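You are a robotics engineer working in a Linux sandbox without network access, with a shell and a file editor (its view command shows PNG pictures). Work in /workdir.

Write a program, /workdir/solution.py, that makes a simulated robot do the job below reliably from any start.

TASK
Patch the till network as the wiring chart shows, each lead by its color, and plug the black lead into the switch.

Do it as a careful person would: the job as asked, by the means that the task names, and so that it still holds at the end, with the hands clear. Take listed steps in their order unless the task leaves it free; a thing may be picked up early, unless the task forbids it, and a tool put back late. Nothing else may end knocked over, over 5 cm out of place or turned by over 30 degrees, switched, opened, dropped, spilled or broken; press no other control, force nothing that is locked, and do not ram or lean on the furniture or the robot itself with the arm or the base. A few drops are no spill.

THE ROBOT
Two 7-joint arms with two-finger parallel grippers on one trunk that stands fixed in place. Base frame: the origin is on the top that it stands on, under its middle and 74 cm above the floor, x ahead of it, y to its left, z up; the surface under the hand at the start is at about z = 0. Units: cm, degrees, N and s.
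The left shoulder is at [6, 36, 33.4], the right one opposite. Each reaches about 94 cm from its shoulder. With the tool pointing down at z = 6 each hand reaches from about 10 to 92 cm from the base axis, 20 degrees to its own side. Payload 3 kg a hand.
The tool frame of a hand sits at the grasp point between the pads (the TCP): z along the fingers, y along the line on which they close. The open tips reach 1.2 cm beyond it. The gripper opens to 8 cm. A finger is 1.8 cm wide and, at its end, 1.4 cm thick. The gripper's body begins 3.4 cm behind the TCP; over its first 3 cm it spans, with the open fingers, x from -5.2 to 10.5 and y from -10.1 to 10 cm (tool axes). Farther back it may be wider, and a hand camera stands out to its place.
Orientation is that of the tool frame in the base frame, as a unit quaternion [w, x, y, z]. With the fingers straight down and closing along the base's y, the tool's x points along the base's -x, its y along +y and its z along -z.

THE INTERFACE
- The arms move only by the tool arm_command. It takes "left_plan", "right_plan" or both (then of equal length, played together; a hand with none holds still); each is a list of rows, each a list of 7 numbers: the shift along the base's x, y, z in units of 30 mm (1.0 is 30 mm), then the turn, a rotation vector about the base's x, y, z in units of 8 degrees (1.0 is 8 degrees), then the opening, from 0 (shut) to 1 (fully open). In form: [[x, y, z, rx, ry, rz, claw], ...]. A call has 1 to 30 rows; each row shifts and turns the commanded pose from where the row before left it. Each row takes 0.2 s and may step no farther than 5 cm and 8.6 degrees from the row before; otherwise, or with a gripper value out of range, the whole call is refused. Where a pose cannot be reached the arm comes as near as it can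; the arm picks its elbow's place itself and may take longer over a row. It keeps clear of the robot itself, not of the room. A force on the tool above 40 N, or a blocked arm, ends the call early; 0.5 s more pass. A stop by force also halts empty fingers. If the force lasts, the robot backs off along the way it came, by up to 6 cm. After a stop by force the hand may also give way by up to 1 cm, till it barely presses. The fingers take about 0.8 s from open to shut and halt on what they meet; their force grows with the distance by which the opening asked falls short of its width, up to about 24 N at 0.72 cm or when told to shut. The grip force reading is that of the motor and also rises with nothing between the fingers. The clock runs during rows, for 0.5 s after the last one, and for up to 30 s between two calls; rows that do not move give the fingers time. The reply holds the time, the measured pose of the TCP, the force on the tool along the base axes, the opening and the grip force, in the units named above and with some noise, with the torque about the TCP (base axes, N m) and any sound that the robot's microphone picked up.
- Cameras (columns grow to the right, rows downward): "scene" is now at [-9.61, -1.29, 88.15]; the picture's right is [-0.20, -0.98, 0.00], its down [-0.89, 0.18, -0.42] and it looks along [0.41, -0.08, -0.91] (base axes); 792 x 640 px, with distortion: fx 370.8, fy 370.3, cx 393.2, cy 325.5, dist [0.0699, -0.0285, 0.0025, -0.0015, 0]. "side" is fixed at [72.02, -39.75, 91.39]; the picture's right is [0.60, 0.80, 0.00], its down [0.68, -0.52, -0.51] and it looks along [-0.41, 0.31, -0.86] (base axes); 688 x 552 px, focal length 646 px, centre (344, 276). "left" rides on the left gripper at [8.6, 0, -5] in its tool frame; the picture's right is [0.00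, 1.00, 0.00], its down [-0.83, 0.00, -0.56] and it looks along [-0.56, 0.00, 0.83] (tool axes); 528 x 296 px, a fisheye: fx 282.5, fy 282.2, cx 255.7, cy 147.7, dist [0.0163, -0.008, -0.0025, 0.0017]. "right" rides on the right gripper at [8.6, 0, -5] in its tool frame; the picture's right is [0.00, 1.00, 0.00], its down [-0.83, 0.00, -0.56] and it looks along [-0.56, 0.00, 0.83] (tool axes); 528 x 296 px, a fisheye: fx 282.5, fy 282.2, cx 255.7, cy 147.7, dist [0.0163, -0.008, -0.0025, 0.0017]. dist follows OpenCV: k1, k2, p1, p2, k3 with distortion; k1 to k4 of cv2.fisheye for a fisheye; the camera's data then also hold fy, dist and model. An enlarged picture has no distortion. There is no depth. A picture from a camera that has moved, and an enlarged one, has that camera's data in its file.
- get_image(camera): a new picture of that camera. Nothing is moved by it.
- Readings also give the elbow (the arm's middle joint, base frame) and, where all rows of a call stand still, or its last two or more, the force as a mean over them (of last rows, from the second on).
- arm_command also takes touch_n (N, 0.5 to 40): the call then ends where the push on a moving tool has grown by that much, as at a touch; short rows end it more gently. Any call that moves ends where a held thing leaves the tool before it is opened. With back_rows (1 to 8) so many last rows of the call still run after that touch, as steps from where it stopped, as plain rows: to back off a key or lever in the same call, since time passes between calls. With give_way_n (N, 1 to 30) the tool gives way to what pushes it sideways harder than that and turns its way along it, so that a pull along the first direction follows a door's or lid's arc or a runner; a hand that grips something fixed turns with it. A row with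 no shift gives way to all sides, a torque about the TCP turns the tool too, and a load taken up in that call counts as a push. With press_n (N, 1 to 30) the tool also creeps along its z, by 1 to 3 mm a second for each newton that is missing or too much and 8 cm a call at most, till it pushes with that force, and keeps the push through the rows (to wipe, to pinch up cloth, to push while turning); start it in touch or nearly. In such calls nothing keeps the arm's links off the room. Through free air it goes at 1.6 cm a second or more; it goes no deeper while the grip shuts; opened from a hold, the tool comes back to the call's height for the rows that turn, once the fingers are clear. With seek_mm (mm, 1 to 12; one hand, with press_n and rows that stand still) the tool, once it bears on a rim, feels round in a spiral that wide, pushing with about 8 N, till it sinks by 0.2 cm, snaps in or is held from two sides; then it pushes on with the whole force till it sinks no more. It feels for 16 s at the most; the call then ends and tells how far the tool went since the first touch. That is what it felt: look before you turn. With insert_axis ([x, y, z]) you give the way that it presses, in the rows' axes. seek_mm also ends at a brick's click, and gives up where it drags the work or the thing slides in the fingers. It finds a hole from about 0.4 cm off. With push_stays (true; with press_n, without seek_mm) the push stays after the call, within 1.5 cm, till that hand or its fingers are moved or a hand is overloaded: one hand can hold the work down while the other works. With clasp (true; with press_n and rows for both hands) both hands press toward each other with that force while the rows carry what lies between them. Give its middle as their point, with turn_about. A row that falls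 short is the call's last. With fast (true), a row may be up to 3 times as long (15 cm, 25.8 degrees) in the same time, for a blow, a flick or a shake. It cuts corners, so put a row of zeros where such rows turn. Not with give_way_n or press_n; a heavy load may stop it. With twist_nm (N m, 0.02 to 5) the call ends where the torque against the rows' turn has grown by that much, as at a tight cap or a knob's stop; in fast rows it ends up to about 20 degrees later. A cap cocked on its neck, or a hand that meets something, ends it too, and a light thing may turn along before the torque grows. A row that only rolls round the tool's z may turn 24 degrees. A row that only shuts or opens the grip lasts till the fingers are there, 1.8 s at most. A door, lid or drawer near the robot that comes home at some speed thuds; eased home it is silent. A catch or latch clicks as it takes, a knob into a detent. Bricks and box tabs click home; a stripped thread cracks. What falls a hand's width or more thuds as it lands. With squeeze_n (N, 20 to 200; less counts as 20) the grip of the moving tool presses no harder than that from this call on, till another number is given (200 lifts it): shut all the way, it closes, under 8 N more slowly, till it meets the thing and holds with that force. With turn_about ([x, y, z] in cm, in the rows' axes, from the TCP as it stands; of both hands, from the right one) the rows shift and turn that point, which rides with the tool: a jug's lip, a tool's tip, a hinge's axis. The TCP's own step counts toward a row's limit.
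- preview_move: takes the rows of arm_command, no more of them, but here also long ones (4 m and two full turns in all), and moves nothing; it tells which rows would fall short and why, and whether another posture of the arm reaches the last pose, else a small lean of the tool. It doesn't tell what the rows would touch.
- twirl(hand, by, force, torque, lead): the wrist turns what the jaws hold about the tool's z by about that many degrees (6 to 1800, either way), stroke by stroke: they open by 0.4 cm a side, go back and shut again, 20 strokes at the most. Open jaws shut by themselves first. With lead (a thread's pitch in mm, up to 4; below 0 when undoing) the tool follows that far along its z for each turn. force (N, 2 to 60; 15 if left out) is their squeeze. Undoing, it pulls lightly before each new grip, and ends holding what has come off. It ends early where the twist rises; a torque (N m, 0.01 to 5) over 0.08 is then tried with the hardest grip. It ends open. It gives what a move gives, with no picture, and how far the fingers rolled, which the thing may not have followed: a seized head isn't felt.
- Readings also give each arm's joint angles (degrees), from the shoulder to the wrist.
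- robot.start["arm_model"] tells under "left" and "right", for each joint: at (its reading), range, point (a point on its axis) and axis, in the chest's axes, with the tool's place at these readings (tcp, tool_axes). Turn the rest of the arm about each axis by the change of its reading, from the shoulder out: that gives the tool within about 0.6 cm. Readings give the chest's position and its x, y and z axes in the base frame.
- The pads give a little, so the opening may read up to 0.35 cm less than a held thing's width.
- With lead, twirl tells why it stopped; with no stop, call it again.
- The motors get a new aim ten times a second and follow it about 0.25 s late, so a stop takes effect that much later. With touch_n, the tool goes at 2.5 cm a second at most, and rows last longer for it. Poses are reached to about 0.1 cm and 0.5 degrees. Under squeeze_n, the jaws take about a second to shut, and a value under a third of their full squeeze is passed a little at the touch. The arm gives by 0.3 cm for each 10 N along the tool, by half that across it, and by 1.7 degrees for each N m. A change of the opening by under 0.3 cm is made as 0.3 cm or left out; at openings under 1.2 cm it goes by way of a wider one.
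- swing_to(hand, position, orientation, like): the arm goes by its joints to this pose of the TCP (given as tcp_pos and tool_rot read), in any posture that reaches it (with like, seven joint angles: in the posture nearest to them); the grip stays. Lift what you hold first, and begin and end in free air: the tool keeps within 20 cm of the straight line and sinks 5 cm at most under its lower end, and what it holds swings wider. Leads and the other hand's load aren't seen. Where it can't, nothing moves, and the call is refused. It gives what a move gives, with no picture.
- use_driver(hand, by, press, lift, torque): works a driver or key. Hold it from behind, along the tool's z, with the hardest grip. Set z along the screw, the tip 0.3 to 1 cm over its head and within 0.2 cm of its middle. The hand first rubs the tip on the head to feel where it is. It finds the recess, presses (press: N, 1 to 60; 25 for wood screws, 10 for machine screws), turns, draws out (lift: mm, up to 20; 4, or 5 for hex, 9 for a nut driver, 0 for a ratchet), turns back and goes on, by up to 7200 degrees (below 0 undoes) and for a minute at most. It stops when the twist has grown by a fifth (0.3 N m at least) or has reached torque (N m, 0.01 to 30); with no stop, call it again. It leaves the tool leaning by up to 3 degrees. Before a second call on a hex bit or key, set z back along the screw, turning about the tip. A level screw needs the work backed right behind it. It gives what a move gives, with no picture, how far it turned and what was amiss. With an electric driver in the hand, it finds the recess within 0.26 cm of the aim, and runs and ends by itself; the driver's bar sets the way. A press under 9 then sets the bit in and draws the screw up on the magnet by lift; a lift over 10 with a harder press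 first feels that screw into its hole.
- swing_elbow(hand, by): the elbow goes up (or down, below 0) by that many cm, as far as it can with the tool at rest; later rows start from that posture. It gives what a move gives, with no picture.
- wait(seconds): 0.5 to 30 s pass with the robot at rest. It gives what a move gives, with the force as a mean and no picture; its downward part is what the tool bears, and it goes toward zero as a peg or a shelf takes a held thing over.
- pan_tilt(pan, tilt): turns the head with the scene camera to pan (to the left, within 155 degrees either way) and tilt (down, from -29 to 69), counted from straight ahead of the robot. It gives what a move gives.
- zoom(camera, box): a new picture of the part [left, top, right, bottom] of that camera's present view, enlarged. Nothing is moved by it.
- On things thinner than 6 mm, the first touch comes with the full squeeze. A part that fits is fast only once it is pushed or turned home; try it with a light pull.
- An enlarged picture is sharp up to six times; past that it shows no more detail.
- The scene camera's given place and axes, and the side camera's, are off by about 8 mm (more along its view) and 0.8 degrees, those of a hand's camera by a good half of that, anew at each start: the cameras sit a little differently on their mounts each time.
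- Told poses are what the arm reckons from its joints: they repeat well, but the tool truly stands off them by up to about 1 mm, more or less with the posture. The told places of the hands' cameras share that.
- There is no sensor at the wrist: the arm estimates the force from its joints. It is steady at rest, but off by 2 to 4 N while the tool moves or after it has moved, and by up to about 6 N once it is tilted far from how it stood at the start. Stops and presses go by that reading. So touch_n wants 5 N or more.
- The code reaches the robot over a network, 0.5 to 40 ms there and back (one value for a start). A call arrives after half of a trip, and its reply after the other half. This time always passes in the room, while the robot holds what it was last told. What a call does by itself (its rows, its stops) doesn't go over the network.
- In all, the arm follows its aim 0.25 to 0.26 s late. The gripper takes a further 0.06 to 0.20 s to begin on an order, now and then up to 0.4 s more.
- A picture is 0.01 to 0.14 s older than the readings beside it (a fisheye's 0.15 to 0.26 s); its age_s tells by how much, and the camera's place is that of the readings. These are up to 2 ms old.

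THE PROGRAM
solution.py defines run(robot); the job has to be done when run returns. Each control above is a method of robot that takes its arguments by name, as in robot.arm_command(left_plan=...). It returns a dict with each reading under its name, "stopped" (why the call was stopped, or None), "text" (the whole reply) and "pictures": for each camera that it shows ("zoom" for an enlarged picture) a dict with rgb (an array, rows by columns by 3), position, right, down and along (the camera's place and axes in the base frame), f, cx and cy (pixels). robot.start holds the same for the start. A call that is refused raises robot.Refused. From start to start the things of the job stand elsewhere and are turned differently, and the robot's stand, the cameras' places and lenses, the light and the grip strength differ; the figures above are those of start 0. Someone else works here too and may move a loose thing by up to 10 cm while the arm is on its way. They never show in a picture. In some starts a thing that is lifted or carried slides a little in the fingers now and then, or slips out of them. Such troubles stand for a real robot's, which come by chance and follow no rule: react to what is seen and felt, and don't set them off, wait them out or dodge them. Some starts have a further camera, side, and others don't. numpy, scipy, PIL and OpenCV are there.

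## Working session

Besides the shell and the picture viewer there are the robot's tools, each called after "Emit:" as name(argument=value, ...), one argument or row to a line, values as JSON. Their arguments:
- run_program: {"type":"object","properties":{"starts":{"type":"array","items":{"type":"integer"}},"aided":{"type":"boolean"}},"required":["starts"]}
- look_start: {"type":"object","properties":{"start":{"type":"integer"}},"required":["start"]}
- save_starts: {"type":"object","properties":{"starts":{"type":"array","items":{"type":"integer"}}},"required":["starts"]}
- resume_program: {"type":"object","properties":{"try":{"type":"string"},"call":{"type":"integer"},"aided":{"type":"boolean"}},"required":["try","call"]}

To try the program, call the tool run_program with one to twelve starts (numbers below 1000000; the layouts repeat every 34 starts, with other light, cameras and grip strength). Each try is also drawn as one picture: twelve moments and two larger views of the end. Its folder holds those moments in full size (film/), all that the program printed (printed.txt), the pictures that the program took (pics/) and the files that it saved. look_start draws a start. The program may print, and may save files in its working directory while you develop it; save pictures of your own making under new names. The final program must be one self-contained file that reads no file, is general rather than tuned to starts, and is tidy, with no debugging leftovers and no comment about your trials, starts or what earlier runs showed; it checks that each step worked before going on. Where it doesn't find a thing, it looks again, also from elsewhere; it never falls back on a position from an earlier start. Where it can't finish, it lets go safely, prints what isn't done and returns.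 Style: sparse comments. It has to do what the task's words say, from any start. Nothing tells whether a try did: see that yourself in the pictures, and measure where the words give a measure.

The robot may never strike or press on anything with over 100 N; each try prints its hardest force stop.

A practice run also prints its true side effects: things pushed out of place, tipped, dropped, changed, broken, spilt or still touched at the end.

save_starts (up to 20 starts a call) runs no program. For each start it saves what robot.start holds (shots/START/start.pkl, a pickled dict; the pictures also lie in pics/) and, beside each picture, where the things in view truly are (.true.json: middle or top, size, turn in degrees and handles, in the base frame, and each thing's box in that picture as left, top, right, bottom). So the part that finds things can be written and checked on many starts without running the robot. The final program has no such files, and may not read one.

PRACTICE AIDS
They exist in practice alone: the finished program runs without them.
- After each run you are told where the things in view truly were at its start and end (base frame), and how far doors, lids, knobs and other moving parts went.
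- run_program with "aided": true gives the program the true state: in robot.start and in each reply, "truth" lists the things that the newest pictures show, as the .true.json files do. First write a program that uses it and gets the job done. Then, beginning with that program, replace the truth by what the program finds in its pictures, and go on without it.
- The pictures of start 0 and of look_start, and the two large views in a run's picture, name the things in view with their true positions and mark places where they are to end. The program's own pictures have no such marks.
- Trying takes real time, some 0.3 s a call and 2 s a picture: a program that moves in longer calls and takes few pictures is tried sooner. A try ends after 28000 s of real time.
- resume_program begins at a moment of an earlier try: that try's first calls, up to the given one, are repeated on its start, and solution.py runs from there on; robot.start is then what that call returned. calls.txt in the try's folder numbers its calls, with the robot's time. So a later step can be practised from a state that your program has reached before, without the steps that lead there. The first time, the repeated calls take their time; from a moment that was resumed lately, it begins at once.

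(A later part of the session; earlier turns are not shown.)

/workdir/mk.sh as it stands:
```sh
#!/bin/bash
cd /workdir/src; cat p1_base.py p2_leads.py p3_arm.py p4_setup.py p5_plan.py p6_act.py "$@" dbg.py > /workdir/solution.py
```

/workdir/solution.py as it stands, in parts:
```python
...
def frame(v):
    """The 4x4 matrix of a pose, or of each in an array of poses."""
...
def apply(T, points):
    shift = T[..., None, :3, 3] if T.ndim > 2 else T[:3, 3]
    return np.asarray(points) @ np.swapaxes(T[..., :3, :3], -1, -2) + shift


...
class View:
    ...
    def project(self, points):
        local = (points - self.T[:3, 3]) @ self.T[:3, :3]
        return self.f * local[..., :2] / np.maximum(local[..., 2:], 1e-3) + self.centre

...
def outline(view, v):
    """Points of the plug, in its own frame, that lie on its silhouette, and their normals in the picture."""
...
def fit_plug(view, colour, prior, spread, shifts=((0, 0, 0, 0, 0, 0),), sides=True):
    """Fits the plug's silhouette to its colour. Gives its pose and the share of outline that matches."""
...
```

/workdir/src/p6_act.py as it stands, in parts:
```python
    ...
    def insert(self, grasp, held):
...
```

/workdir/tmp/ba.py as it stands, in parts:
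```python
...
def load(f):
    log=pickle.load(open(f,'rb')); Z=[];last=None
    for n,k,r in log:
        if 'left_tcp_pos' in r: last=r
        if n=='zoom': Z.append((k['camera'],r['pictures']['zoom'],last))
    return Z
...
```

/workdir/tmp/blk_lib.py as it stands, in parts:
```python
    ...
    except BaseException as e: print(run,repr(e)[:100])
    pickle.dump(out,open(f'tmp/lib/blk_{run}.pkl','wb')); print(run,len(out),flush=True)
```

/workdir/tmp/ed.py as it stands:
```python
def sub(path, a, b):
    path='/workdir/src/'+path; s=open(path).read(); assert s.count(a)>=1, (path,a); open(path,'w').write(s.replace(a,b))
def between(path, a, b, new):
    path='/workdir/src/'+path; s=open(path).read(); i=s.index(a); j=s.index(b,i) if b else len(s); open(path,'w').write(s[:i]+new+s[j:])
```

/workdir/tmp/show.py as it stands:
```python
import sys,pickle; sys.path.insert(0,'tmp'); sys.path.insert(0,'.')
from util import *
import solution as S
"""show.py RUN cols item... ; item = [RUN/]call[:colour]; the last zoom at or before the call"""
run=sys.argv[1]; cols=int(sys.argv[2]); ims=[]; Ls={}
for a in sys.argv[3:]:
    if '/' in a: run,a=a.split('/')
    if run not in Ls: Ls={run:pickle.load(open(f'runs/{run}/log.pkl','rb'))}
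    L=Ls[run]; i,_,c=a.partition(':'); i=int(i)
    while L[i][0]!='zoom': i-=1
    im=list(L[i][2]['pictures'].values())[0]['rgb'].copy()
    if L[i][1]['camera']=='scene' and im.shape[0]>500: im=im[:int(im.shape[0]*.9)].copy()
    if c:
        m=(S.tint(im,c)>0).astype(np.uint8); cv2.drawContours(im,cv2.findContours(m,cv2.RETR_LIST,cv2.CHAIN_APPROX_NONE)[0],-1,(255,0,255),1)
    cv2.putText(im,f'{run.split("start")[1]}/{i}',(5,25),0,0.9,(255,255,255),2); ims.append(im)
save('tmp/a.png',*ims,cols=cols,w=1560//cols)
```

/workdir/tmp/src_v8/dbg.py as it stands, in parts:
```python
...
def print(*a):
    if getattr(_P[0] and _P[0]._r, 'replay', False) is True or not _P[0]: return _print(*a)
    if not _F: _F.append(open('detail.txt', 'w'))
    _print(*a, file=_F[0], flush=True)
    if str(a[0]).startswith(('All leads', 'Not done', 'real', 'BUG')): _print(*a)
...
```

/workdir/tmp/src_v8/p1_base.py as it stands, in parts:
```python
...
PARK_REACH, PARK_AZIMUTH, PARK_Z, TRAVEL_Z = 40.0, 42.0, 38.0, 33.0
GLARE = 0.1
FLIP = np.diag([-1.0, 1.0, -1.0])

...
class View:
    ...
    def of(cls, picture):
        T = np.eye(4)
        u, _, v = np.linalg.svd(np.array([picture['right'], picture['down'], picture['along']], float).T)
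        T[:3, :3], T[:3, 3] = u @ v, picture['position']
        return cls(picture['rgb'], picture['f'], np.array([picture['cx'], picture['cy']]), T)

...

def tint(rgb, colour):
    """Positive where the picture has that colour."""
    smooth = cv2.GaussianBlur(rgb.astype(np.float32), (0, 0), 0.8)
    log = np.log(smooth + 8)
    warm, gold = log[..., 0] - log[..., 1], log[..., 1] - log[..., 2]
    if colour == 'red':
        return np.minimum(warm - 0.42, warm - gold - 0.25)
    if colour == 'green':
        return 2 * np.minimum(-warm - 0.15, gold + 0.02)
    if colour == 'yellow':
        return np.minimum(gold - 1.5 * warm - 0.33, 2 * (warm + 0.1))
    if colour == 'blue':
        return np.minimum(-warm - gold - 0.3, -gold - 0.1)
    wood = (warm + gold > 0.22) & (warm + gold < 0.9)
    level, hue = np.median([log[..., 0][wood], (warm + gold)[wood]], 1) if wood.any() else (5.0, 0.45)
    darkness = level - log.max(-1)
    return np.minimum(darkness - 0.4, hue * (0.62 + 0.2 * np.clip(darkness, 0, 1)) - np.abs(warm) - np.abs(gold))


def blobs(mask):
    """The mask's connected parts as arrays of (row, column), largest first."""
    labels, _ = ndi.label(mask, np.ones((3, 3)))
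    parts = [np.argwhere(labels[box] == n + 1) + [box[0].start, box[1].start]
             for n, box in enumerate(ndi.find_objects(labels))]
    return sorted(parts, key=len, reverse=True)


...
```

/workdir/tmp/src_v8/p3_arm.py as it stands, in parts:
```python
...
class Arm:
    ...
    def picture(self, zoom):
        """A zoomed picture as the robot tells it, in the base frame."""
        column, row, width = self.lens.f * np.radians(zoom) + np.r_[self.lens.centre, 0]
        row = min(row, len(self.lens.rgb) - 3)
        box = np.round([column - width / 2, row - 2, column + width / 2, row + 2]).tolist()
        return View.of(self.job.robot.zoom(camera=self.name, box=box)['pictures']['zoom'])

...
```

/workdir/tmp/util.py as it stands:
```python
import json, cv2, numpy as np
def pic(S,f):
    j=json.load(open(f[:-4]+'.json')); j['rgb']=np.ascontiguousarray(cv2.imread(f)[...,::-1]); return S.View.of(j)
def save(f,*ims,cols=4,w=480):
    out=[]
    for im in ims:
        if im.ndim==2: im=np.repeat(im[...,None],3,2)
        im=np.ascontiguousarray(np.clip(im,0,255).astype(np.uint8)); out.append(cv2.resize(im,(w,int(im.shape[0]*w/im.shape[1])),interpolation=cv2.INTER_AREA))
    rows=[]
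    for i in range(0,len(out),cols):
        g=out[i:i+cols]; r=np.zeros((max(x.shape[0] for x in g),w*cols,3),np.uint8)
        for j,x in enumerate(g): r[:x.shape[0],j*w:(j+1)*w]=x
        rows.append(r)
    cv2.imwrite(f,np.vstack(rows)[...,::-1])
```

```bash
cd /workdir; cat > tmp/t_wb.py <<'E'
import sys,glob,pickle; sys.path.insert(0,'tmp'); sys.path.insert(0,'.')
import numpy as np, cv2
np.set_printoptions(precision=2,suppress=True,linewidth=220)
def wood(rgb):
    log=np.log(cv2.blur(rgb,(5,5))[::4,::4].astype(np.float32)+8); warm,gold=log[...,0]-log[...,1],log[...,1]-log[...,2]
    m=(warm+gold>0.08)&(warm+gold<0.7)&(warm>-0.06)&(gold>0.03)&(log[...,0]>4.3)
    return (np.median(log[...,0][m]),np.median(warm[m]),np.median(gold[m]),m.mean()) if m.any() else (0,0,0,0)
for run in sys.argv[1:]:
    L=pickle.load(open(f'runs/{run}/log.pkl','rb')); D={}
    for n,k,r in L:
        if n=='zoom': D.setdefault(k['camera'],[]).append(wood(r['pictures']['zoom']['rgb']))
    for c,v in D.items():
        v=np.array(v); print(run,c,len(v),'start',np.array(wood(L[0][2]['pictures'][c]['rgb'])),*[np.percentile(v[:,i],[0,15,50,85,100]) for i in range(4)])
E
python3 tmp/t_wb.py 034_start36 034_start39 034_start34 034_start38 034_start41 024_start12
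```

```text
034_start36 scene 27 start [5.07 0.11 0.2  0.35] [5.23 5.24 5.24 5.24 5.26] [0.11 0.12 0.12 0.12 0.12] [0.2  0.21 0.21 0.21 0.21] [0.23 0.68 0.68 0.68 0.68]
034_start36 right 50 start [5.25 0.01 0.15 0.51] [4.87 5.09 5.21 5.27 5.32] [0.   0.01 0.01 0.02 0.04] [0.14 0.15 0.15 0.15 0.17] [0.34 0.48 0.6  0.84 0.95]
034_start36 left 30 start [5.29 0.12 0.21 0.3 ] [4.78 4.95 5.18 5.27 5.3 ] [0.12 0.13 0.13 0.14 0.15] [0.2  0.21 0.21 0.22 0.22] [0.47 0.55 0.76 0.91 0.93]
034_start39 scene 13 start [5.1  0.13 0.16 0.22] [5.23 5.24 5.24 5.24 5.25] [0.12 0.12 0.13 0.13 0.13] [0.15 0.16 0.16 0.16 0.16] [0.19 0.53 0.68 0.68 0.68]
034_start39 left 46 start [5.27 0.08 0.12 0.27] [4.65 4.71 4.94 5.14 5.25] [0.07 0.09 0.1  0.1  0.11] [0.11 0.12 0.12 0.13 0.14] [0.35 0.44 0.56 0.92 0.95]
034_start39 right 12 start [5.06 0.12 0.17 0.38] [4.83 4.97 5.02 5.13 5.24] [0.13 0.13 0.14 0.15 0.15] [0.16 0.16 0.17 0.18 0.18] [0.42 0.49 0.57 0.89 0.91]
034_start34 scene 14 start [5.15 0.14 0.18 0.22] [5.29 5.29 5.29 5.3  5.3 ] [0.12 0.13 0.14 0.14 0.14] [0.17 0.19 0.19 0.19 0.19] [0.21 0.55 0.67 0.67 0.67]
034_start34 right 24 start [5.07 0.1  0.18 0.38] [4.64 4.82 5.05 5.2  5.3 ] [0.09 0.1  0.11 0.13 0.14] [0.17 0.18 0.18 0.19 0.2 ] [0.33 0.47 0.57 0.89 0.92]
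034_start34 left 37 start [4.96 0.08 0.16 0.28] [4.42 4.64 4.8  4.93 4.97] [0.08 0.08 0.08 0.09 0.1 ] [0.15 0.16 0.16 0.16 0.17] [0.33 0.45 0.62 0.91 0.97]
034_start38 scene 15 start [5.23 0.07 0.09 0.59] [5.24 5.32 5.33 5.33 5.33] [0.05 0.14 0.14 0.14 0.14] [0.08 0.23 0.23 0.23 0.23] [0.5  0.58 0.7  0.7  0.7 ]
034_start38 left 27 start [5.33 0.12 0.23 0.36] [4.92 5.06 5.19 5.32 5.43] [0.1  0.12 0.14 0.15 0.15] [0.22 0.23 0.24 0.25 0.25] [0.42 0.51 0.63 0.93 0.95]
034_start38 right 41 start [5.08 0.11 0.21 0.35] [4.78 4.89 5.14 5.2  5.3 ] [0.11 0.13 0.14 0.15 0.17] [0.21 0.21 0.22 0.23 0.23] [0.45 0.52 0.69 0.93 0.95]
034_start41 scene 63 start [5.11 0.11 0.18 0.26] [5.16 5.21 5.21 5.21 5.21] [0.09 0.1  0.1  0.1  0.11] [0.17 0.18 0.18 0.18 0.19] [0.21 0.59 0.59 0.59 0.59]
034_start41 left 50 start [5.2  0.11 0.16 0.26] [4.74 4.9  5.03 5.12 5.25] [0.12 0.13 0.13 0.14 0.14] [0.16 0.16 0.17 0.18 0.18] [0.45 0.57 0.79 0.88 0.93]
034_start41 right 157 start [5.12 0.07 0.17 0.67] [4.65 4.92 5.06 5.14 5.26] [0.06 0.07 0.08 0.09 0.1 ] [0.16 0.17 0.18 0.18 0.19] [0.36 0.6  0.8  0.87 0.95]
024_start12 scene 22 start [5.2  0.13 0.18 0.25] [5.32 5.35 5.35 5.35 5.36] [0.11 0.12 0.12 0.12 0.12] [0.16 0.17 0.17 0.17 0.17] [0.19 0.67 0.67 0.67 0.67]
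024_start12 left 40 start [5.28 0.09 0.13 0.26] [4.79 4.91 5.19 5.27 5.34] [0.07 0.08 0.09 0.1  0.11] [0.12 0.13 0.13 0.14 0.15] [0.32 0.47 0.66 0.91 0.96]
024_start12 right 27 start [5.08 0.09 0.15 0.29] [4.7  4.84 5.06 5.16 5.2 ] [0.07 0.08 0.1  0.11 0.12] [0.12 0.14 0.14 0.15 0.17] [0.38 0.45 0.59 0.91 0.95]
```

```bash
cd /workdir; python3 - <<'E'
import sys; sys.path.insert(0,'tmp')
from ed import *
sub('p1_base.py','''def tint(rgb, colour):''','''def balanced(rgb):
    """The picture without its camera's colour cast, judged by its warmest large area, the bench's wood."""
    log = np.log(cv2.blur(rgb, (5, 5))[::4, ::4].reshape(-1, 3) + 8.0)
    casts = -np.diff(log) - WOOD
    casts = casts[np.all(np.abs(casts) < 0.2, 1) & (log[:, 0] > 4.3)]
    if len(casts) < 0.1 * len(log):
        return rgb
    warm, gold = np.median(casts[np.abs(casts.sum(1) - np.percentile(casts.sum(1), 75)) < 0.08], 0)
    return np.clip((rgb + 8.0) * np.exp([-warm, 0, gold]) - 7.5, 0, 255).astype(np.uint8)


def tint(rgb, colour):''')
sub('p1_base.py','GLARE = 0.1\n','WOOD, GLARE = (0.13, 0.2), 0.1\n')
sub('p1_base.py',"return cls(picture['rgb'], picture['f']","return cls(balanced(picture['rgb']), picture['f']")
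E
./mk.sh
cat > tmp/t_wb.py <<'E'
import sys,glob,pickle; sys.path.insert(0,'tmp'); sys.path.insert(0,'.')
import numpy as np, cv2, solution as S
np.set_printoptions(precision=2,suppress=True,linewidth=220)
def cast(rgb):
    b=S.balanced(rgb); m=(rgb.max(-1)<200)
    return np.median(np.log(b[m]+8.0)-np.log(rgb[m]+8.0),0)[[0,2]]
for run in sys.argv[1:]:
    L=pickle.load(open(f'runs/{run}/log.pkl','rb')); D={}
    for i,(n,k,r) in enumerate(L):
        if n in('zoom','get_image'): D.setdefault(k['camera'],[]).append([*cast(list(r['pictures'].values())[0]['rgb']),i])
    for c,v in D.items():
        v=np.array(v); dev=np.abs(v[:,:2]-np.median(v[:,:2],0)).max(1); print(run,c,len(v),np.median(v[:,:2],0),'worst',[(int(v[i,2]),round(float(dev[i]),2)) for i in np.argsort(-dev)[:3]])
E
python3 tmp/t_wb.py $(ls runs | grep -E '^034'); sed -i 's/v=S.View(\*d\[.view.\]); p=/v=S.View(*d["view"]); v.rgb=S.balanced(v.rgb); p=/; s/im=L\[c\]\[2\]\[.pictures.\]\[.zoom.\]\[.rgb.\];/im=S.balanced(L[c][2]["pictures"]["zoom"]["rgb"]);/' tmp/t_blk.py; python3 tmp/t_blk.py | awk 'NR%3==0 || NR>36'
```

```text
034_start34 scene 15 [-0.01 -0.01] worst [(8, 0.01), (44, 0.01), (7, 0.01)]
034_start34 right 24 [ 0.02 -0.02] worst [(262, 0.03), (259, 0.02), (53, 0.02)]
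034_start34 left 37 [ 0.05 -0.04] worst [(109, 0.02), (334, 0.01), (322, 0.01)]
034_start35 scene 13 [-0.01 -0.02] worst [(7, 0.02), (44, 0.02), (6, 0.0)]
034_start35 right 34 [ 0.02 -0.03] worst [(134, 0.02), (53, 0.02), (19, 0.02)]
034_start35 left 33 [-0.01 -0.02] worst [(351, 0.02), (348, 0.02), (259, 0.02)]
034_start36 scene 28 [0.01 0.01] worst [(8, 0.01), (44, 0.01), (7, 0.01)]
034_start36 right 50 [ 0.12 -0.05] worst [(225, 0.03), (222, 0.03), (53, 0.02)]
034_start36 left 30 [-0.01  0.02] worst [(273, 0.02), (261, 0.02), (101, 0.01)]
034_start37 scene 14 [-0.04 -0.01] worst [(7, 0.01), (43, 0.01), (8, 0.0)]
034_start37 left 39 [-0.01 -0.03] worst [(307, 0.03), (261, 0.02), (249, 0.01)]
034_start37 right 18 [-0.02 -0.02] worst [(219, 0.02), (213, 0.02), (52, 0.01)]
034_start38 scene 16 [-0.02  0.04] worst [(8, 0.18), (7, 0.01), (44, 0.01)]
034_start38 left 27 [-0.01  0.04] worst [(400, 0.04), (49, 0.02), (13, 0.02)]
034_start38 right 41 [-0.01  0.02] worst [(279, 0.03), (164, 0.02), (250, 0.02)]
034_start39 scene 14 [ 0.   -0.04] worst [(7, 0.01), (43, 0.01), (6, 0.01)]
034_start39 left 46 [ 0.04 -0.08] worst [(296, 0.03), (223, 0.02), (57, 0.02)]
034_start39 right 12 [-0.01 -0.03] worst [(203, 0.02), (197, 0.01), (194, 0.01)]
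034_start40 scene 11 [0.02 0.01] worst [(6, 0.01), (7, 0.01), (43, 0.01)]
034_start40 left 32 [-0.02  0.03] worst [(261, 0.03), (13, 0.02), (252, 0.02)]
034_start40 right 22 [0.   0.02] worst [(119, 0.02), (209, 0.02), (243, 0.02)]
034_start41 scene 64 [ 0.03 -0.02] worst [(8, 0.02), (44, 0.01), (7, 0.01)]
034_start41 left 50 [ 0.   -0.03] worst [(399, 0.02), (1034, 0.02), (316, 0.01)]
034_start41 right 157 [ 0.05 -0.02] worst [(1046, 0.02), (1049, 0.02), (883, 0.02)]
034_start42 scene 13 [ 0.02 -0.03] worst [(8, 0.01), (9, 0.01), (7, 0.01)]
034_start42 right 8 [-0.02 -0.01] worst [(89, 0.01), (14, 0.01), (22, 0.0)]
034_start42 left 58 [-0.04  0.01] worst [(246, 0.03), (281, 0.02), (336, 0.02)]
034_start47 scene 17 [-0.01  0.01] worst [(7, 0.01), (43, 0.01), (6, 0.01)]
034_start47 left 46 [-0.01  0.01] worst [(405, 0.02), (359, 0.02), (402, 0.02)]
034_start47 right 22 [ 0.06 -0.02] worst [(293, 0.01), (239, 0.01), (143, 0.01)]
034_start48 scene 12 [-0.01  0.03] worst [(8, 0.18), (7, 0.01), (43, 0.01)]
034_start48 left 41 [-0.01  0.02] worst [(202, 0.02), (51, 0.02), (205, 0.02)]
034_start48 right 12 [-0.05  0.06] worst [(179, 0.02), (185, 0.02), (33, 0.01)]
034_start50 scene 18 [ 0.   -0.04] worst [(7, 0.01), (43, 0.01), (8, 0.0)]
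034_start50 left 48 [ 0.03 -0.05] worst [(183, 0.03), (218, 0.02), (212, 0.02)]
034_start50 right 24 [ 0.01 -0.04] worst [(78, 0.03), (150, 0.02), (146, 0.02)]
017_start18  473 wood 5.10 0.13 0.20 (0.82) | lit 0.69 -0.04 -0.07 | dim 1.12 0.04 0.00 | shade 0.39 0.12 0.19 m 0.62
017_start27  394 wood 5.02 0.13 0.20 (0.82) | lit 0.61 -0.04 -0.07 | dim 1.09 0.05 -0.00 | shade 0.32 0.12 0.19 m 0.65
017_start7   935 wood 5.07 0.13 0.20 (0.91) | lit 0.52 -0.03 -0.06 | dim 1.17 0.08 0.05 | shade 0.58 0.15 0.22 m 0.73
024_start12  353 wood 5.19 0.12 0.19 (0.96) | lit 0.38 -0.04 -0.08 | dim 1.19 0.05 0.01 | shade 0.36 0.11 0.16 m 0.93
024_start19  353 wood 5.12 0.13 0.20 (0.88) | lit 0.57 -0.04 -0.07 | dim 1.06 0.04 0.01 | shade 0.36 0.13 0.20 m 0.79
024_start5   401 wood 5.39 0.13 0.20 (0.93) | lit 0.59 -0.01 -0.06 | dim 1.13 0.07 0.03 | shade 0.32 0.14 0.17 m 0.85
029_start20  467 wood 5.07 0.13 0.20 (0.87) | lit 0.48 -0.03 -0.06 | dim 1.12 0.04 0.01 | shade 0.35 0.12 0.18 m 0.76
029_start23  286 wood 5.27 0.13 0.20 (0.87) | lit 0.65 -0.03 -0.06 | dim 1.11 0.04 0.00 | shade 0.31 0.12 0.17 m 0.83
029_start28  273 wood 5.16 0.13 0.20 (0.91) | lit 0.55 -0.03 -0.06 | dim 1.10 0.05 0.01 | shade 0.38 0.12 0.18 m 0.76
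029_start32  264 wood 5.13 0.13 0.20 (0.85) | lit 0.60 -0.03 -0.07 | dim 1.15 0.05 0.01 | shade 0.36 0.13 0.18 m 0.75
034_start34  309 wood 4.88 0.13 0.20 (0.95) | lit 0.63 -0.03 -0.07 | dim 1.03 0.01 -0.03 | shade 0.36 0.13 0.20 m 0.78
034_start38  391 wood 5.33 0.13 0.20 (0.92) | lit 0.61 -0.02 -0.07 | dim 1.07 0.05 0.00 | shade 0.30 0.13 0.17 m 0.81
034_start39  287 wood 5.19 0.13 0.20 (0.94) | lit 0.56 -0.03 -0.06 | dim 1.17 0.05 0.01 | shade 0.34 0.13 0.19 m 0.75
034_start40  252 wood 5.29 0.13 0.20 (0.79) | lit 0.59 -0.02 -0.06 | dim 1.05 0.07 0.01 | shade 0.36 0.15 0.19 m 0.73
034_start42  327 wood 5.02 0.13 0.20 (0.86) | lit 0.62 -0.03 -0.06 | dim 1.17 0.04 0.01 | shade 0.39 0.12 0.18 m 0.78
034_start47  380 wood 5.09 0.13 0.20 (0.84) | lit 0.69 -0.04 -0.07 | dim 1.14 0.03 0.02 | shade 0.36 0.11 0.18 m 0.78
034_start48  248 wood 5.12 0.13 0.20 (0.84) | lit 0.66 -0.02 -0.06 | dim 1.17 0.06 0.01 | shade 0.42 0.12 0.18 m 0.81
034_start50  390 wood 5.20 0.13 0.20 (0.90) | lit 0.55 -0.04 -0.06 | dim 1.15 0.05 0.01 | shade 0.35 0.13 0.19 m 0.73
305 5.254694 0.13055062 0.19961977 0.8901012970615243 [0.13 0.33 0.37]
   0.5070925 -0.03030634 -0.056499958
   0.9904871 0.12131071 0.15011787
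   0.14976072 0.124017715 0.17624712
   0.24614716 0.12532282 0.20733261
480 5.1994395 0.12889004 0.19992352 0.939028064738292 [0.27 0.33 0.37]
   0.22758007 -0.019518375 -0.059380054
   0.95500183 0.11830044 0.12722325
   0.20023441 0.1267376 0.18299675
```

```bash
cd /workdir; python3 - <<'E'
import sys; sys.path.insert(0,'tmp')
from ed import *
between('p1_base.py','    wood = (warm + gold > 0.22)','\n\ndef blobs','''    wood = np.abs(warm + gold - sum(WOOD)) < 0.12
    darkness = (np.median(log[..., 0][wood]) if wood.any() else 5.0) - log.max(-1)
    # Black plastic that mirrors the light is a bluish grey, hardly darker than the wood.
    sheen = np.interp(warm + gold, [-0.07, 0.1], [0.27, 0])
    return np.minimum(darkness + sheen - 0.4, 0.205 + 0.07 * np.clip(darkness, 0, 1) - np.abs(warm) - np.abs(gold))
''')
sub('p1_base.py','''    casts = casts[np.all(np.abs(casts) < 0.2, 1) & (log[:, 0] > 4.3)]
    if len(casts) < 0.1 * len(log):''','''    casts = casts[np.all(np.abs(casts) < 0.2, 1) & (log[:, 0] > 4.3)]
    if len(casts) < 0.1 * len(log):''')
sub('p1_base.py',"np.percentile(casts.sum(1), 75)","np.percentile(casts.sum(1), 85)")
E
./mk.sh; python3 tmp/t_wb.py 034_start38 034_start48 034_start36
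sed -i "s/im=list(L\[i\]\[2\]\['pictures'\].values())\[0\]\['rgb'\].copy()/im=S.balanced(list(L[i][2]['pictures'].values())[0]['rgb']).copy()/" tmp/show.py; python3 tmp/show.py 034_start36 3 289:black 293:black 299:black 305:black 034_start41/269:black 034_start36/480:black
```

```text
034_start38 scene 16 [-0.02  0.04] worst [(7, 0.02), (44, 0.01), (8, 0.01)]
034_start38 left 27 [-0.02  0.05] worst [(400, 0.04), (13, 0.03), (49, 0.03)]
034_start38 right 41 [-0.02  0.02] worst [(164, 0.03), (279, 0.02), (250, 0.02)]
034_start48 scene 12 [-0.01  0.03] worst [(7, 0.01), (43, 0.01), (6, 0.0)]
034_start48 left 41 [-0.01  0.03] worst [(202, 0.02), (205, 0.02), (51, 0.02)]
034_start48 right 12 [-0.05  0.06] worst [(179, 0.02), (185, 0.02), (33, 0.01)]
034_start36 scene 28 [0.01 0.01] worst [(8, 0.01), (44, 0.01), (7, 0.01)]
034_start36 right 50 [ 0.12 -0.05] worst [(225, 0.03), (222, 0.03), (53, 0.02)]
034_start36 left 30 [-0.01  0.02] worst [(273, 0.02), (101, 0.01), (270, 0.01)]
```

View /workdir/tmp/a.png

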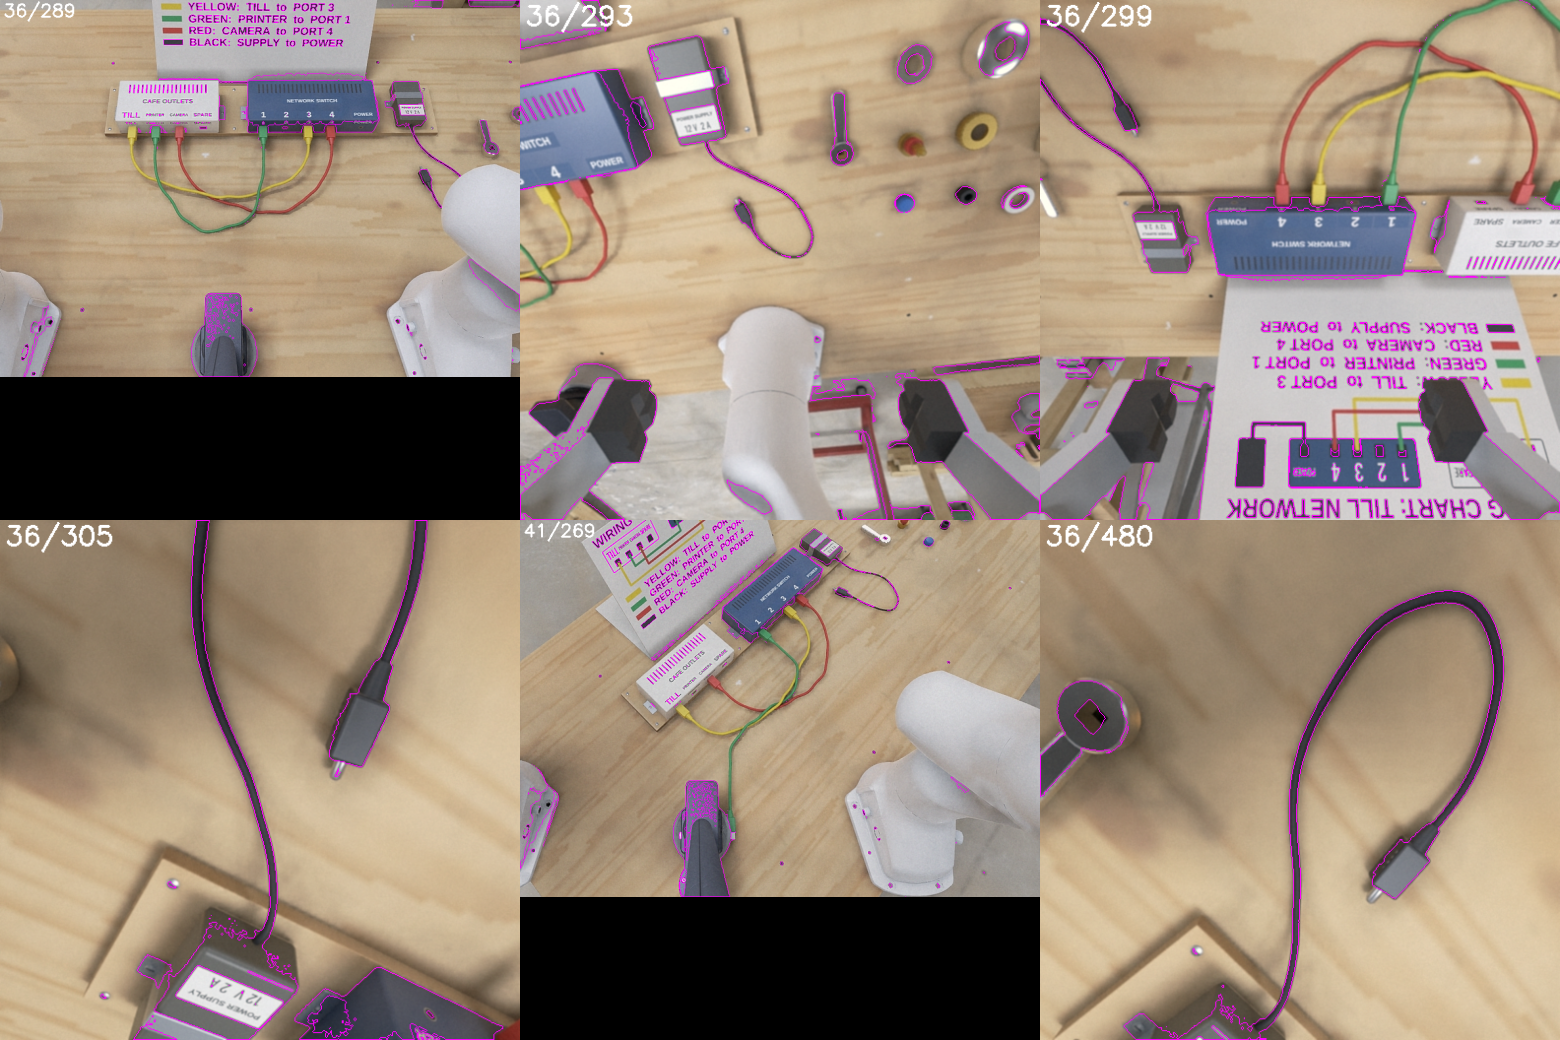

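```bash
cd /workdir; cat > tmp/t_blk2.py <<'E'
import sys,glob,pickle; sys.path.insert(0,'tmp'); sys.path.insert(0,'.')
import solution as S, numpy as np, cv2
R={}
for f in sorted(glob.glob('tmp/lib/blk_*.pkl')):
    for d in pickle.load(open(f,'rb')):
        v=S.View(*d['view']); v.rgb=S.balanced(v.rgb)
        p,m=S.fit_plug(v,'black',*d['a'],**d['k']); p0,m0=d['r']; R.setdefault(d['who'],[]).append(np.r_[m0,m,np.abs(p-p0)])
        if m<0.5 or m<m0-0.12 or np.abs(p-p0)[:3].max()>0.15: print(f[12:-4],d['call'],d['who'],round(m0,2),round(m,2),p-p0)
for k,v in R.items(): print(k,len(v),np.mean(v,0),np.min(v,0)[:2])
E
python3 tmp/t_blk2.py; ls tmp/*.py | tr '\n' ' '
```

```text
017_start10 299 fit_held 1.0 0.8 [0.21 0.04 0.28 0.58 6.21 2.54]
017_start10 330 check 0.57 0.46 [ 0.   -0.   -0.   -0.01 -0.1   0.09]
017_start17 326 fit_held 1.0 0.88 [ 0.03  0.   -0.02  0.   -0.03  0.01]
017_start18 482 fit_held 0.96 0.83 [-0.01  0.    0.01  0.02  0.1   0.01]
017_start27 403 fit_held 0.74 0.61 [ 0.03 -0.   -0.02 -0.01  0.07 -0.02]
017_start29 787 check 0.79 0.65 [-0.   -0.   -0.   -0.01 -0.1  -0.  ]
017_start3 339 fit_held 0.95 0.86 [ 0.21  0.   -0.14 -0.    0.02  0.  ]
017_start3 343 fit_held 0.87 0.88 [ 0.2   0.   -0.14  0.   -0.05  0.02]
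017_start7 944 fit_held 0.43 0.45 [ 0.07 -0.   -0.05 -0.03 -0.37 -0.06]
017_start7 948 fit_held 0.43 0.45 [ 0.12  0.   -0.06  0.06 -0.06  0.25]
017_start7 960 check 0.19 0.52 [-1.39 -1.26 -0.01 -6.56  8.66  0.08]
017_start7 1080 fit_held 0.4 0.37 [ 0.02 -0.   -0.01 -0.06  0.12 -0.09]
017_start9 801 fit_held 0.95 0.95 [ 0.2  -0.   -0.11 -0.    0.02 -0.02]
017_start9 805 fit_held 1.0 1.0 [ 0.18 -0.   -0.09  0.01  0.03  0.01]
024_start12 353 look_again 0.93 0.8 [ 0.   -0.    0.   -0.01 -0.06 -0.07]
024_start12 365 look_again 0.66 0.81 [ 0.13  0.45 -0.12  1.56 -2.18 -3.87]
024_start14 275 fit_held 1.0 0.95 [ 0.17  0.   -0.1   0.08  0.01  0.04]
024_start14 306 check 0.69 0.44 [-0.01 -0.01 -0.   -0.12 -0.31 -0.04]
024_start15 325 fit_held 1.0 1.0 [ 0.16 -0.   -0.09  0.    0.    0.01]
024_start4 905 check 0.38 0.36 [-0.07  0.   -0.02 -0.04 -1.51  0.05]
024_start6 322 check 0.47 0.44 [-0.   -0.   -0.   -0.   -0.12  0.03]
024_start9 344 fit_held 1.0 1.0 [ 0.19 -0.01 -0.1  -0.08  0.08 -0.09]
024_start9 348 fit_held 1.0 1.0 [ 0.21 -0.   -0.11 -0.    0.03  0.01]
029_start20 507 check 0.48 0.47 [-0.   -0.    0.   -0.01 -0.03 -0.  ]
029_start21 354 fit_held 1.0 1.0 [ 0.43 -0.01 -0.23 -0.02  0.05 -0.06]
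029_start21 414 check 0.54 0.48 [-0.01 -0.   -0.01 -0.07 -0.61 -0.05]
029_start22 277 fit_held 0.48 0.48 [ 0.11  0.   -0.06  0.02 -0.21 -0.01]
029_start22 308 check 0.59 0.47 [ 0.   -0.    0.01 -0.02 -0.1  -0.08]
029_start23 295 fit_held 0.9 0.9 [ 0.15 -0.01 -0.08 -0.   -0.02  0.03]
029_start23 299 fit_held 1.0 1.0 [ 0.18 -0.   -0.09  0.07  0.01 -0.01]
029_start26 565 fit_held 0.75 0.64 [ 0.16 -0.01 -0.02 -0.03  0.96 -0.3 ]
029_start26 596 check 0.33 0.39 [0.01 0.   0.   0.02 0.16 0.02]
029_start28 313 check 0.53 0.42 [-0.1  -0.   -0.02 -0.04 -1.62  0.07]
029_start30 357 fit_held 1.0 1.0 [ 0.19  0.01 -0.12 -0.    0.01 -0.  ]
029_start30 361 fit_held 1.0 0.96 [ 0.21  0.01 -0.13  0.    0.06 -0.01]
029_start31 312 fit_held 0.73 0.67 [ 0.22 -0.   -0.14  0.   -0.03  0.02]
029_start31 316 fit_held 1.0 0.91 [ 0.3  -0.   -0.2   0.01  0.   -0.01]
029_start32 273 fit_held 0.62 0.57 [ 0.23  0.   -0.14  0.01 -0.09  0.03]
029_start32 277 fit_held 0.95 1.0 [ 0.27  0.   -0.16  0.   -0.01  0.  ]
029_start32 304 check 0.45 0.47 [ 0.    0.   -0.    0.01  0.1  -0.07]
034_start37 291 fit_held 0.9 0.75 [ 0.14 -0.01 -0.08 -0.05 -0.03 -0.03]
034_start37 295 fit_held 1.0 1.0 [ 0.19 -0.01 -0.11 -0.04 -0.05 -0.02]
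034_start37 322 check 0.49 0.48 [0.   0.   0.   0.02 0.15 0.02]
034_start38 391 look_again 0.81 0.67 [-0.    0.    0.    0.    0.01  0.01]
034_start38 400 fit_held 1.0 1.0 [ 0.17  0.   -0.09 -0.01  0.01 -0.  ]
034_start38 404 fit_held 1.0 1.0 [ 0.19  0.   -0.1  -0.   -0.02 -0.01]
034_start39 327 check 0.67 0.44 [0.01 0.   0.   0.04 0.22 0.03]
034_start40 261 fit_held 0.86 0.87 [ 0.17 -0.   -0.1   0.    0.05 -0.01]
034_start42 336 fit_held 0.95 0.96 [ 0.15  0.   -0.1   0.01 -0.09  0.  ]
034_start47 389 fit_held 1.0 0.86 [ 0.17  0.01 -0.09  0.24  0.29  0.13]
034_start47 393 fit_held 1.0 1.0 [ 0.17 -0.01 -0.09 -0.03  0.02 -0.01]
034_start48 257 fit_held 1.0 0.85 [ 0.09  0.01 -0.05  0.14 -0.02  0.12]
034_start48 288 check 0.45 0.42 [-0.02  0.   -0.01 -0.01 -0.34  0.19]
034_start50 399 fit_held 0.95 0.67 [-0.01  0.    0.23 -0.1   6.52  0.18]
look_again 92 [0.83 0.81 0.   0.01 0.   0.03 0.14 0.16] [0.56 0.5 ]
fit_held 90 [0.91 0.89 0.11 0.01 0.07 0.05 0.35 0.09] [0.4  0.37]
check 40 [0.57 0.56 0.05 0.03 0.   0.19 0.5  0.05] [0.19 0.36]
tmp/ba.py tmp/blk_lib.py tmp/cab_lib.py tmp/calls.py tmp/drags.py tmp/e.py tmp/e1.py tmp/e2.py tmp/e3.py tmp/e4.py tmp/e5.py tmp/e6.py tmp/ed.py tmp/geo.py tmp/grab.py tmp/grab2.py tmp/lens.py tmp/lib.py tmp/lib0.py tmp/lib1.py tmp/mont.py tmp/mont2.py tmp/pl.py tmp/rect.py tmp/replay.py tmp/rolls.py tmp/rp.py tmp/rr.py tmp/show.py tmp/st.py tmp/state.py tmp/t_blk.py tmp/t_blk2.py tmp/t_cab.py tmp/t_cab2.py tmp/t_ease.py tmp/t_fit.py tmp/t_held.py tmp/t_held2.py tmp/t_held3.py tmp/t_j6.py tmp/t_miss.py tmp/t_rib.py tmp/t_rib2.py tmp/t_route.py tmp/t_shape.py tmp/t_shape2.py tmp/t_snag.py tmp/t_state.py tmp/t_survey.py tmp/t_wb.py tmp/t_wind.py tmp/tile.py tmp/tri.py tmp/util.py tmp/v1.py tmp/v2.py 
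```

```bash
cd /workdir; cat > tmp/t_blk3.py <<'E'
import sys,glob,pickle; sys.path.insert(0,'tmp'); sys.path.insert(0,'.')
import solution as S, numpy as np, cv2
from util import *
ims=[]
for a in sys.argv[1:]:
    run,c=a.split('/')
    for d in pickle.load(open(f'tmp/lib/blk_{run}.pkl','rb')):
        if d['call']!=int(c): continue
        v=S.View(*d['view']); v.rgb=S.balanced(v.rgb); p,m=S.fit_plug(v,'black',*d['a'],**d['k']); im=v.rgb.copy()
        cv2.drawContours(im,cv2.findContours((S.tint(v.rgb,'black')>0).astype(np.uint8),cv2.RETR_LIST,cv2.CHAIN_APPROX_NONE)[0],-1,(255,0,255),1)
        for q,col in ((d['r'][0],(0,255,255)),(p,(255,255,0))):
            for x in v.project(S.apply(S.frame(q),S.outline(v,q)[0])): cv2.circle(im,tuple(map(int,x)),2,col,-1)
        cv2.putText(im,f'{a[9:]} {m:.2f}',(5,25),0,0.9,(255,255,255),2); ims.append(im); print(a,d['a'][0],p)
save('tmp/a.png',*ims,cols=4,w=390)
E
python3 tmp/t_blk3.py 017_start10/299 034_start50/399 029_start22/277 029_start26/565 024_start14/306 034_start39/327 024_start4/905 017_start7/960
```

```text
017_start10/299 [ 1.49  0.   -0.87 -0.   -2.73 -0.09] [ 1.7  -0.05 -0.39 -0.09 10.62  2.42]
034_start50/399 [ 1.63 -0.   -0.73  0.   -4.02 -0.06] [ 1.62 -0.02 -0.55 -0.4   6.27 -0.21]
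029_start22/277 [ 1.55 -0.   -0.78 -0.   -3.66 -0.04] [ 1.66 -0.03 -0.76 -0.17  1.03 -0.48]
029_start26/565 [ 1.6   0.   -0.75 -0.   -3.6  -0.52] [ 1.76  0.13 -0.62  0.01  5.88 -0.03]
024_start14/306 [  0.   -42.8    3.38   0.     0.     0.  ] [  0.11 -42.79   3.37   0.24   3.16  -0.26]
034_start39/327 [  0.   -42.81   3.4    0.     0.     0.  ] [  0.18 -42.8    3.39   0.21   4.38   0.76]
024_start4/905 [  0.  -42.8   3.4   0.    0.    0. ] [  0.14 -42.78   3.39   0.3    1.62   0.02]
017_start7/960 [  0.01 -42.55   3.41   0.     0.     0.  ] [ -1.08 -43.21   3.4   -5.39  10.59  -0.85]
```

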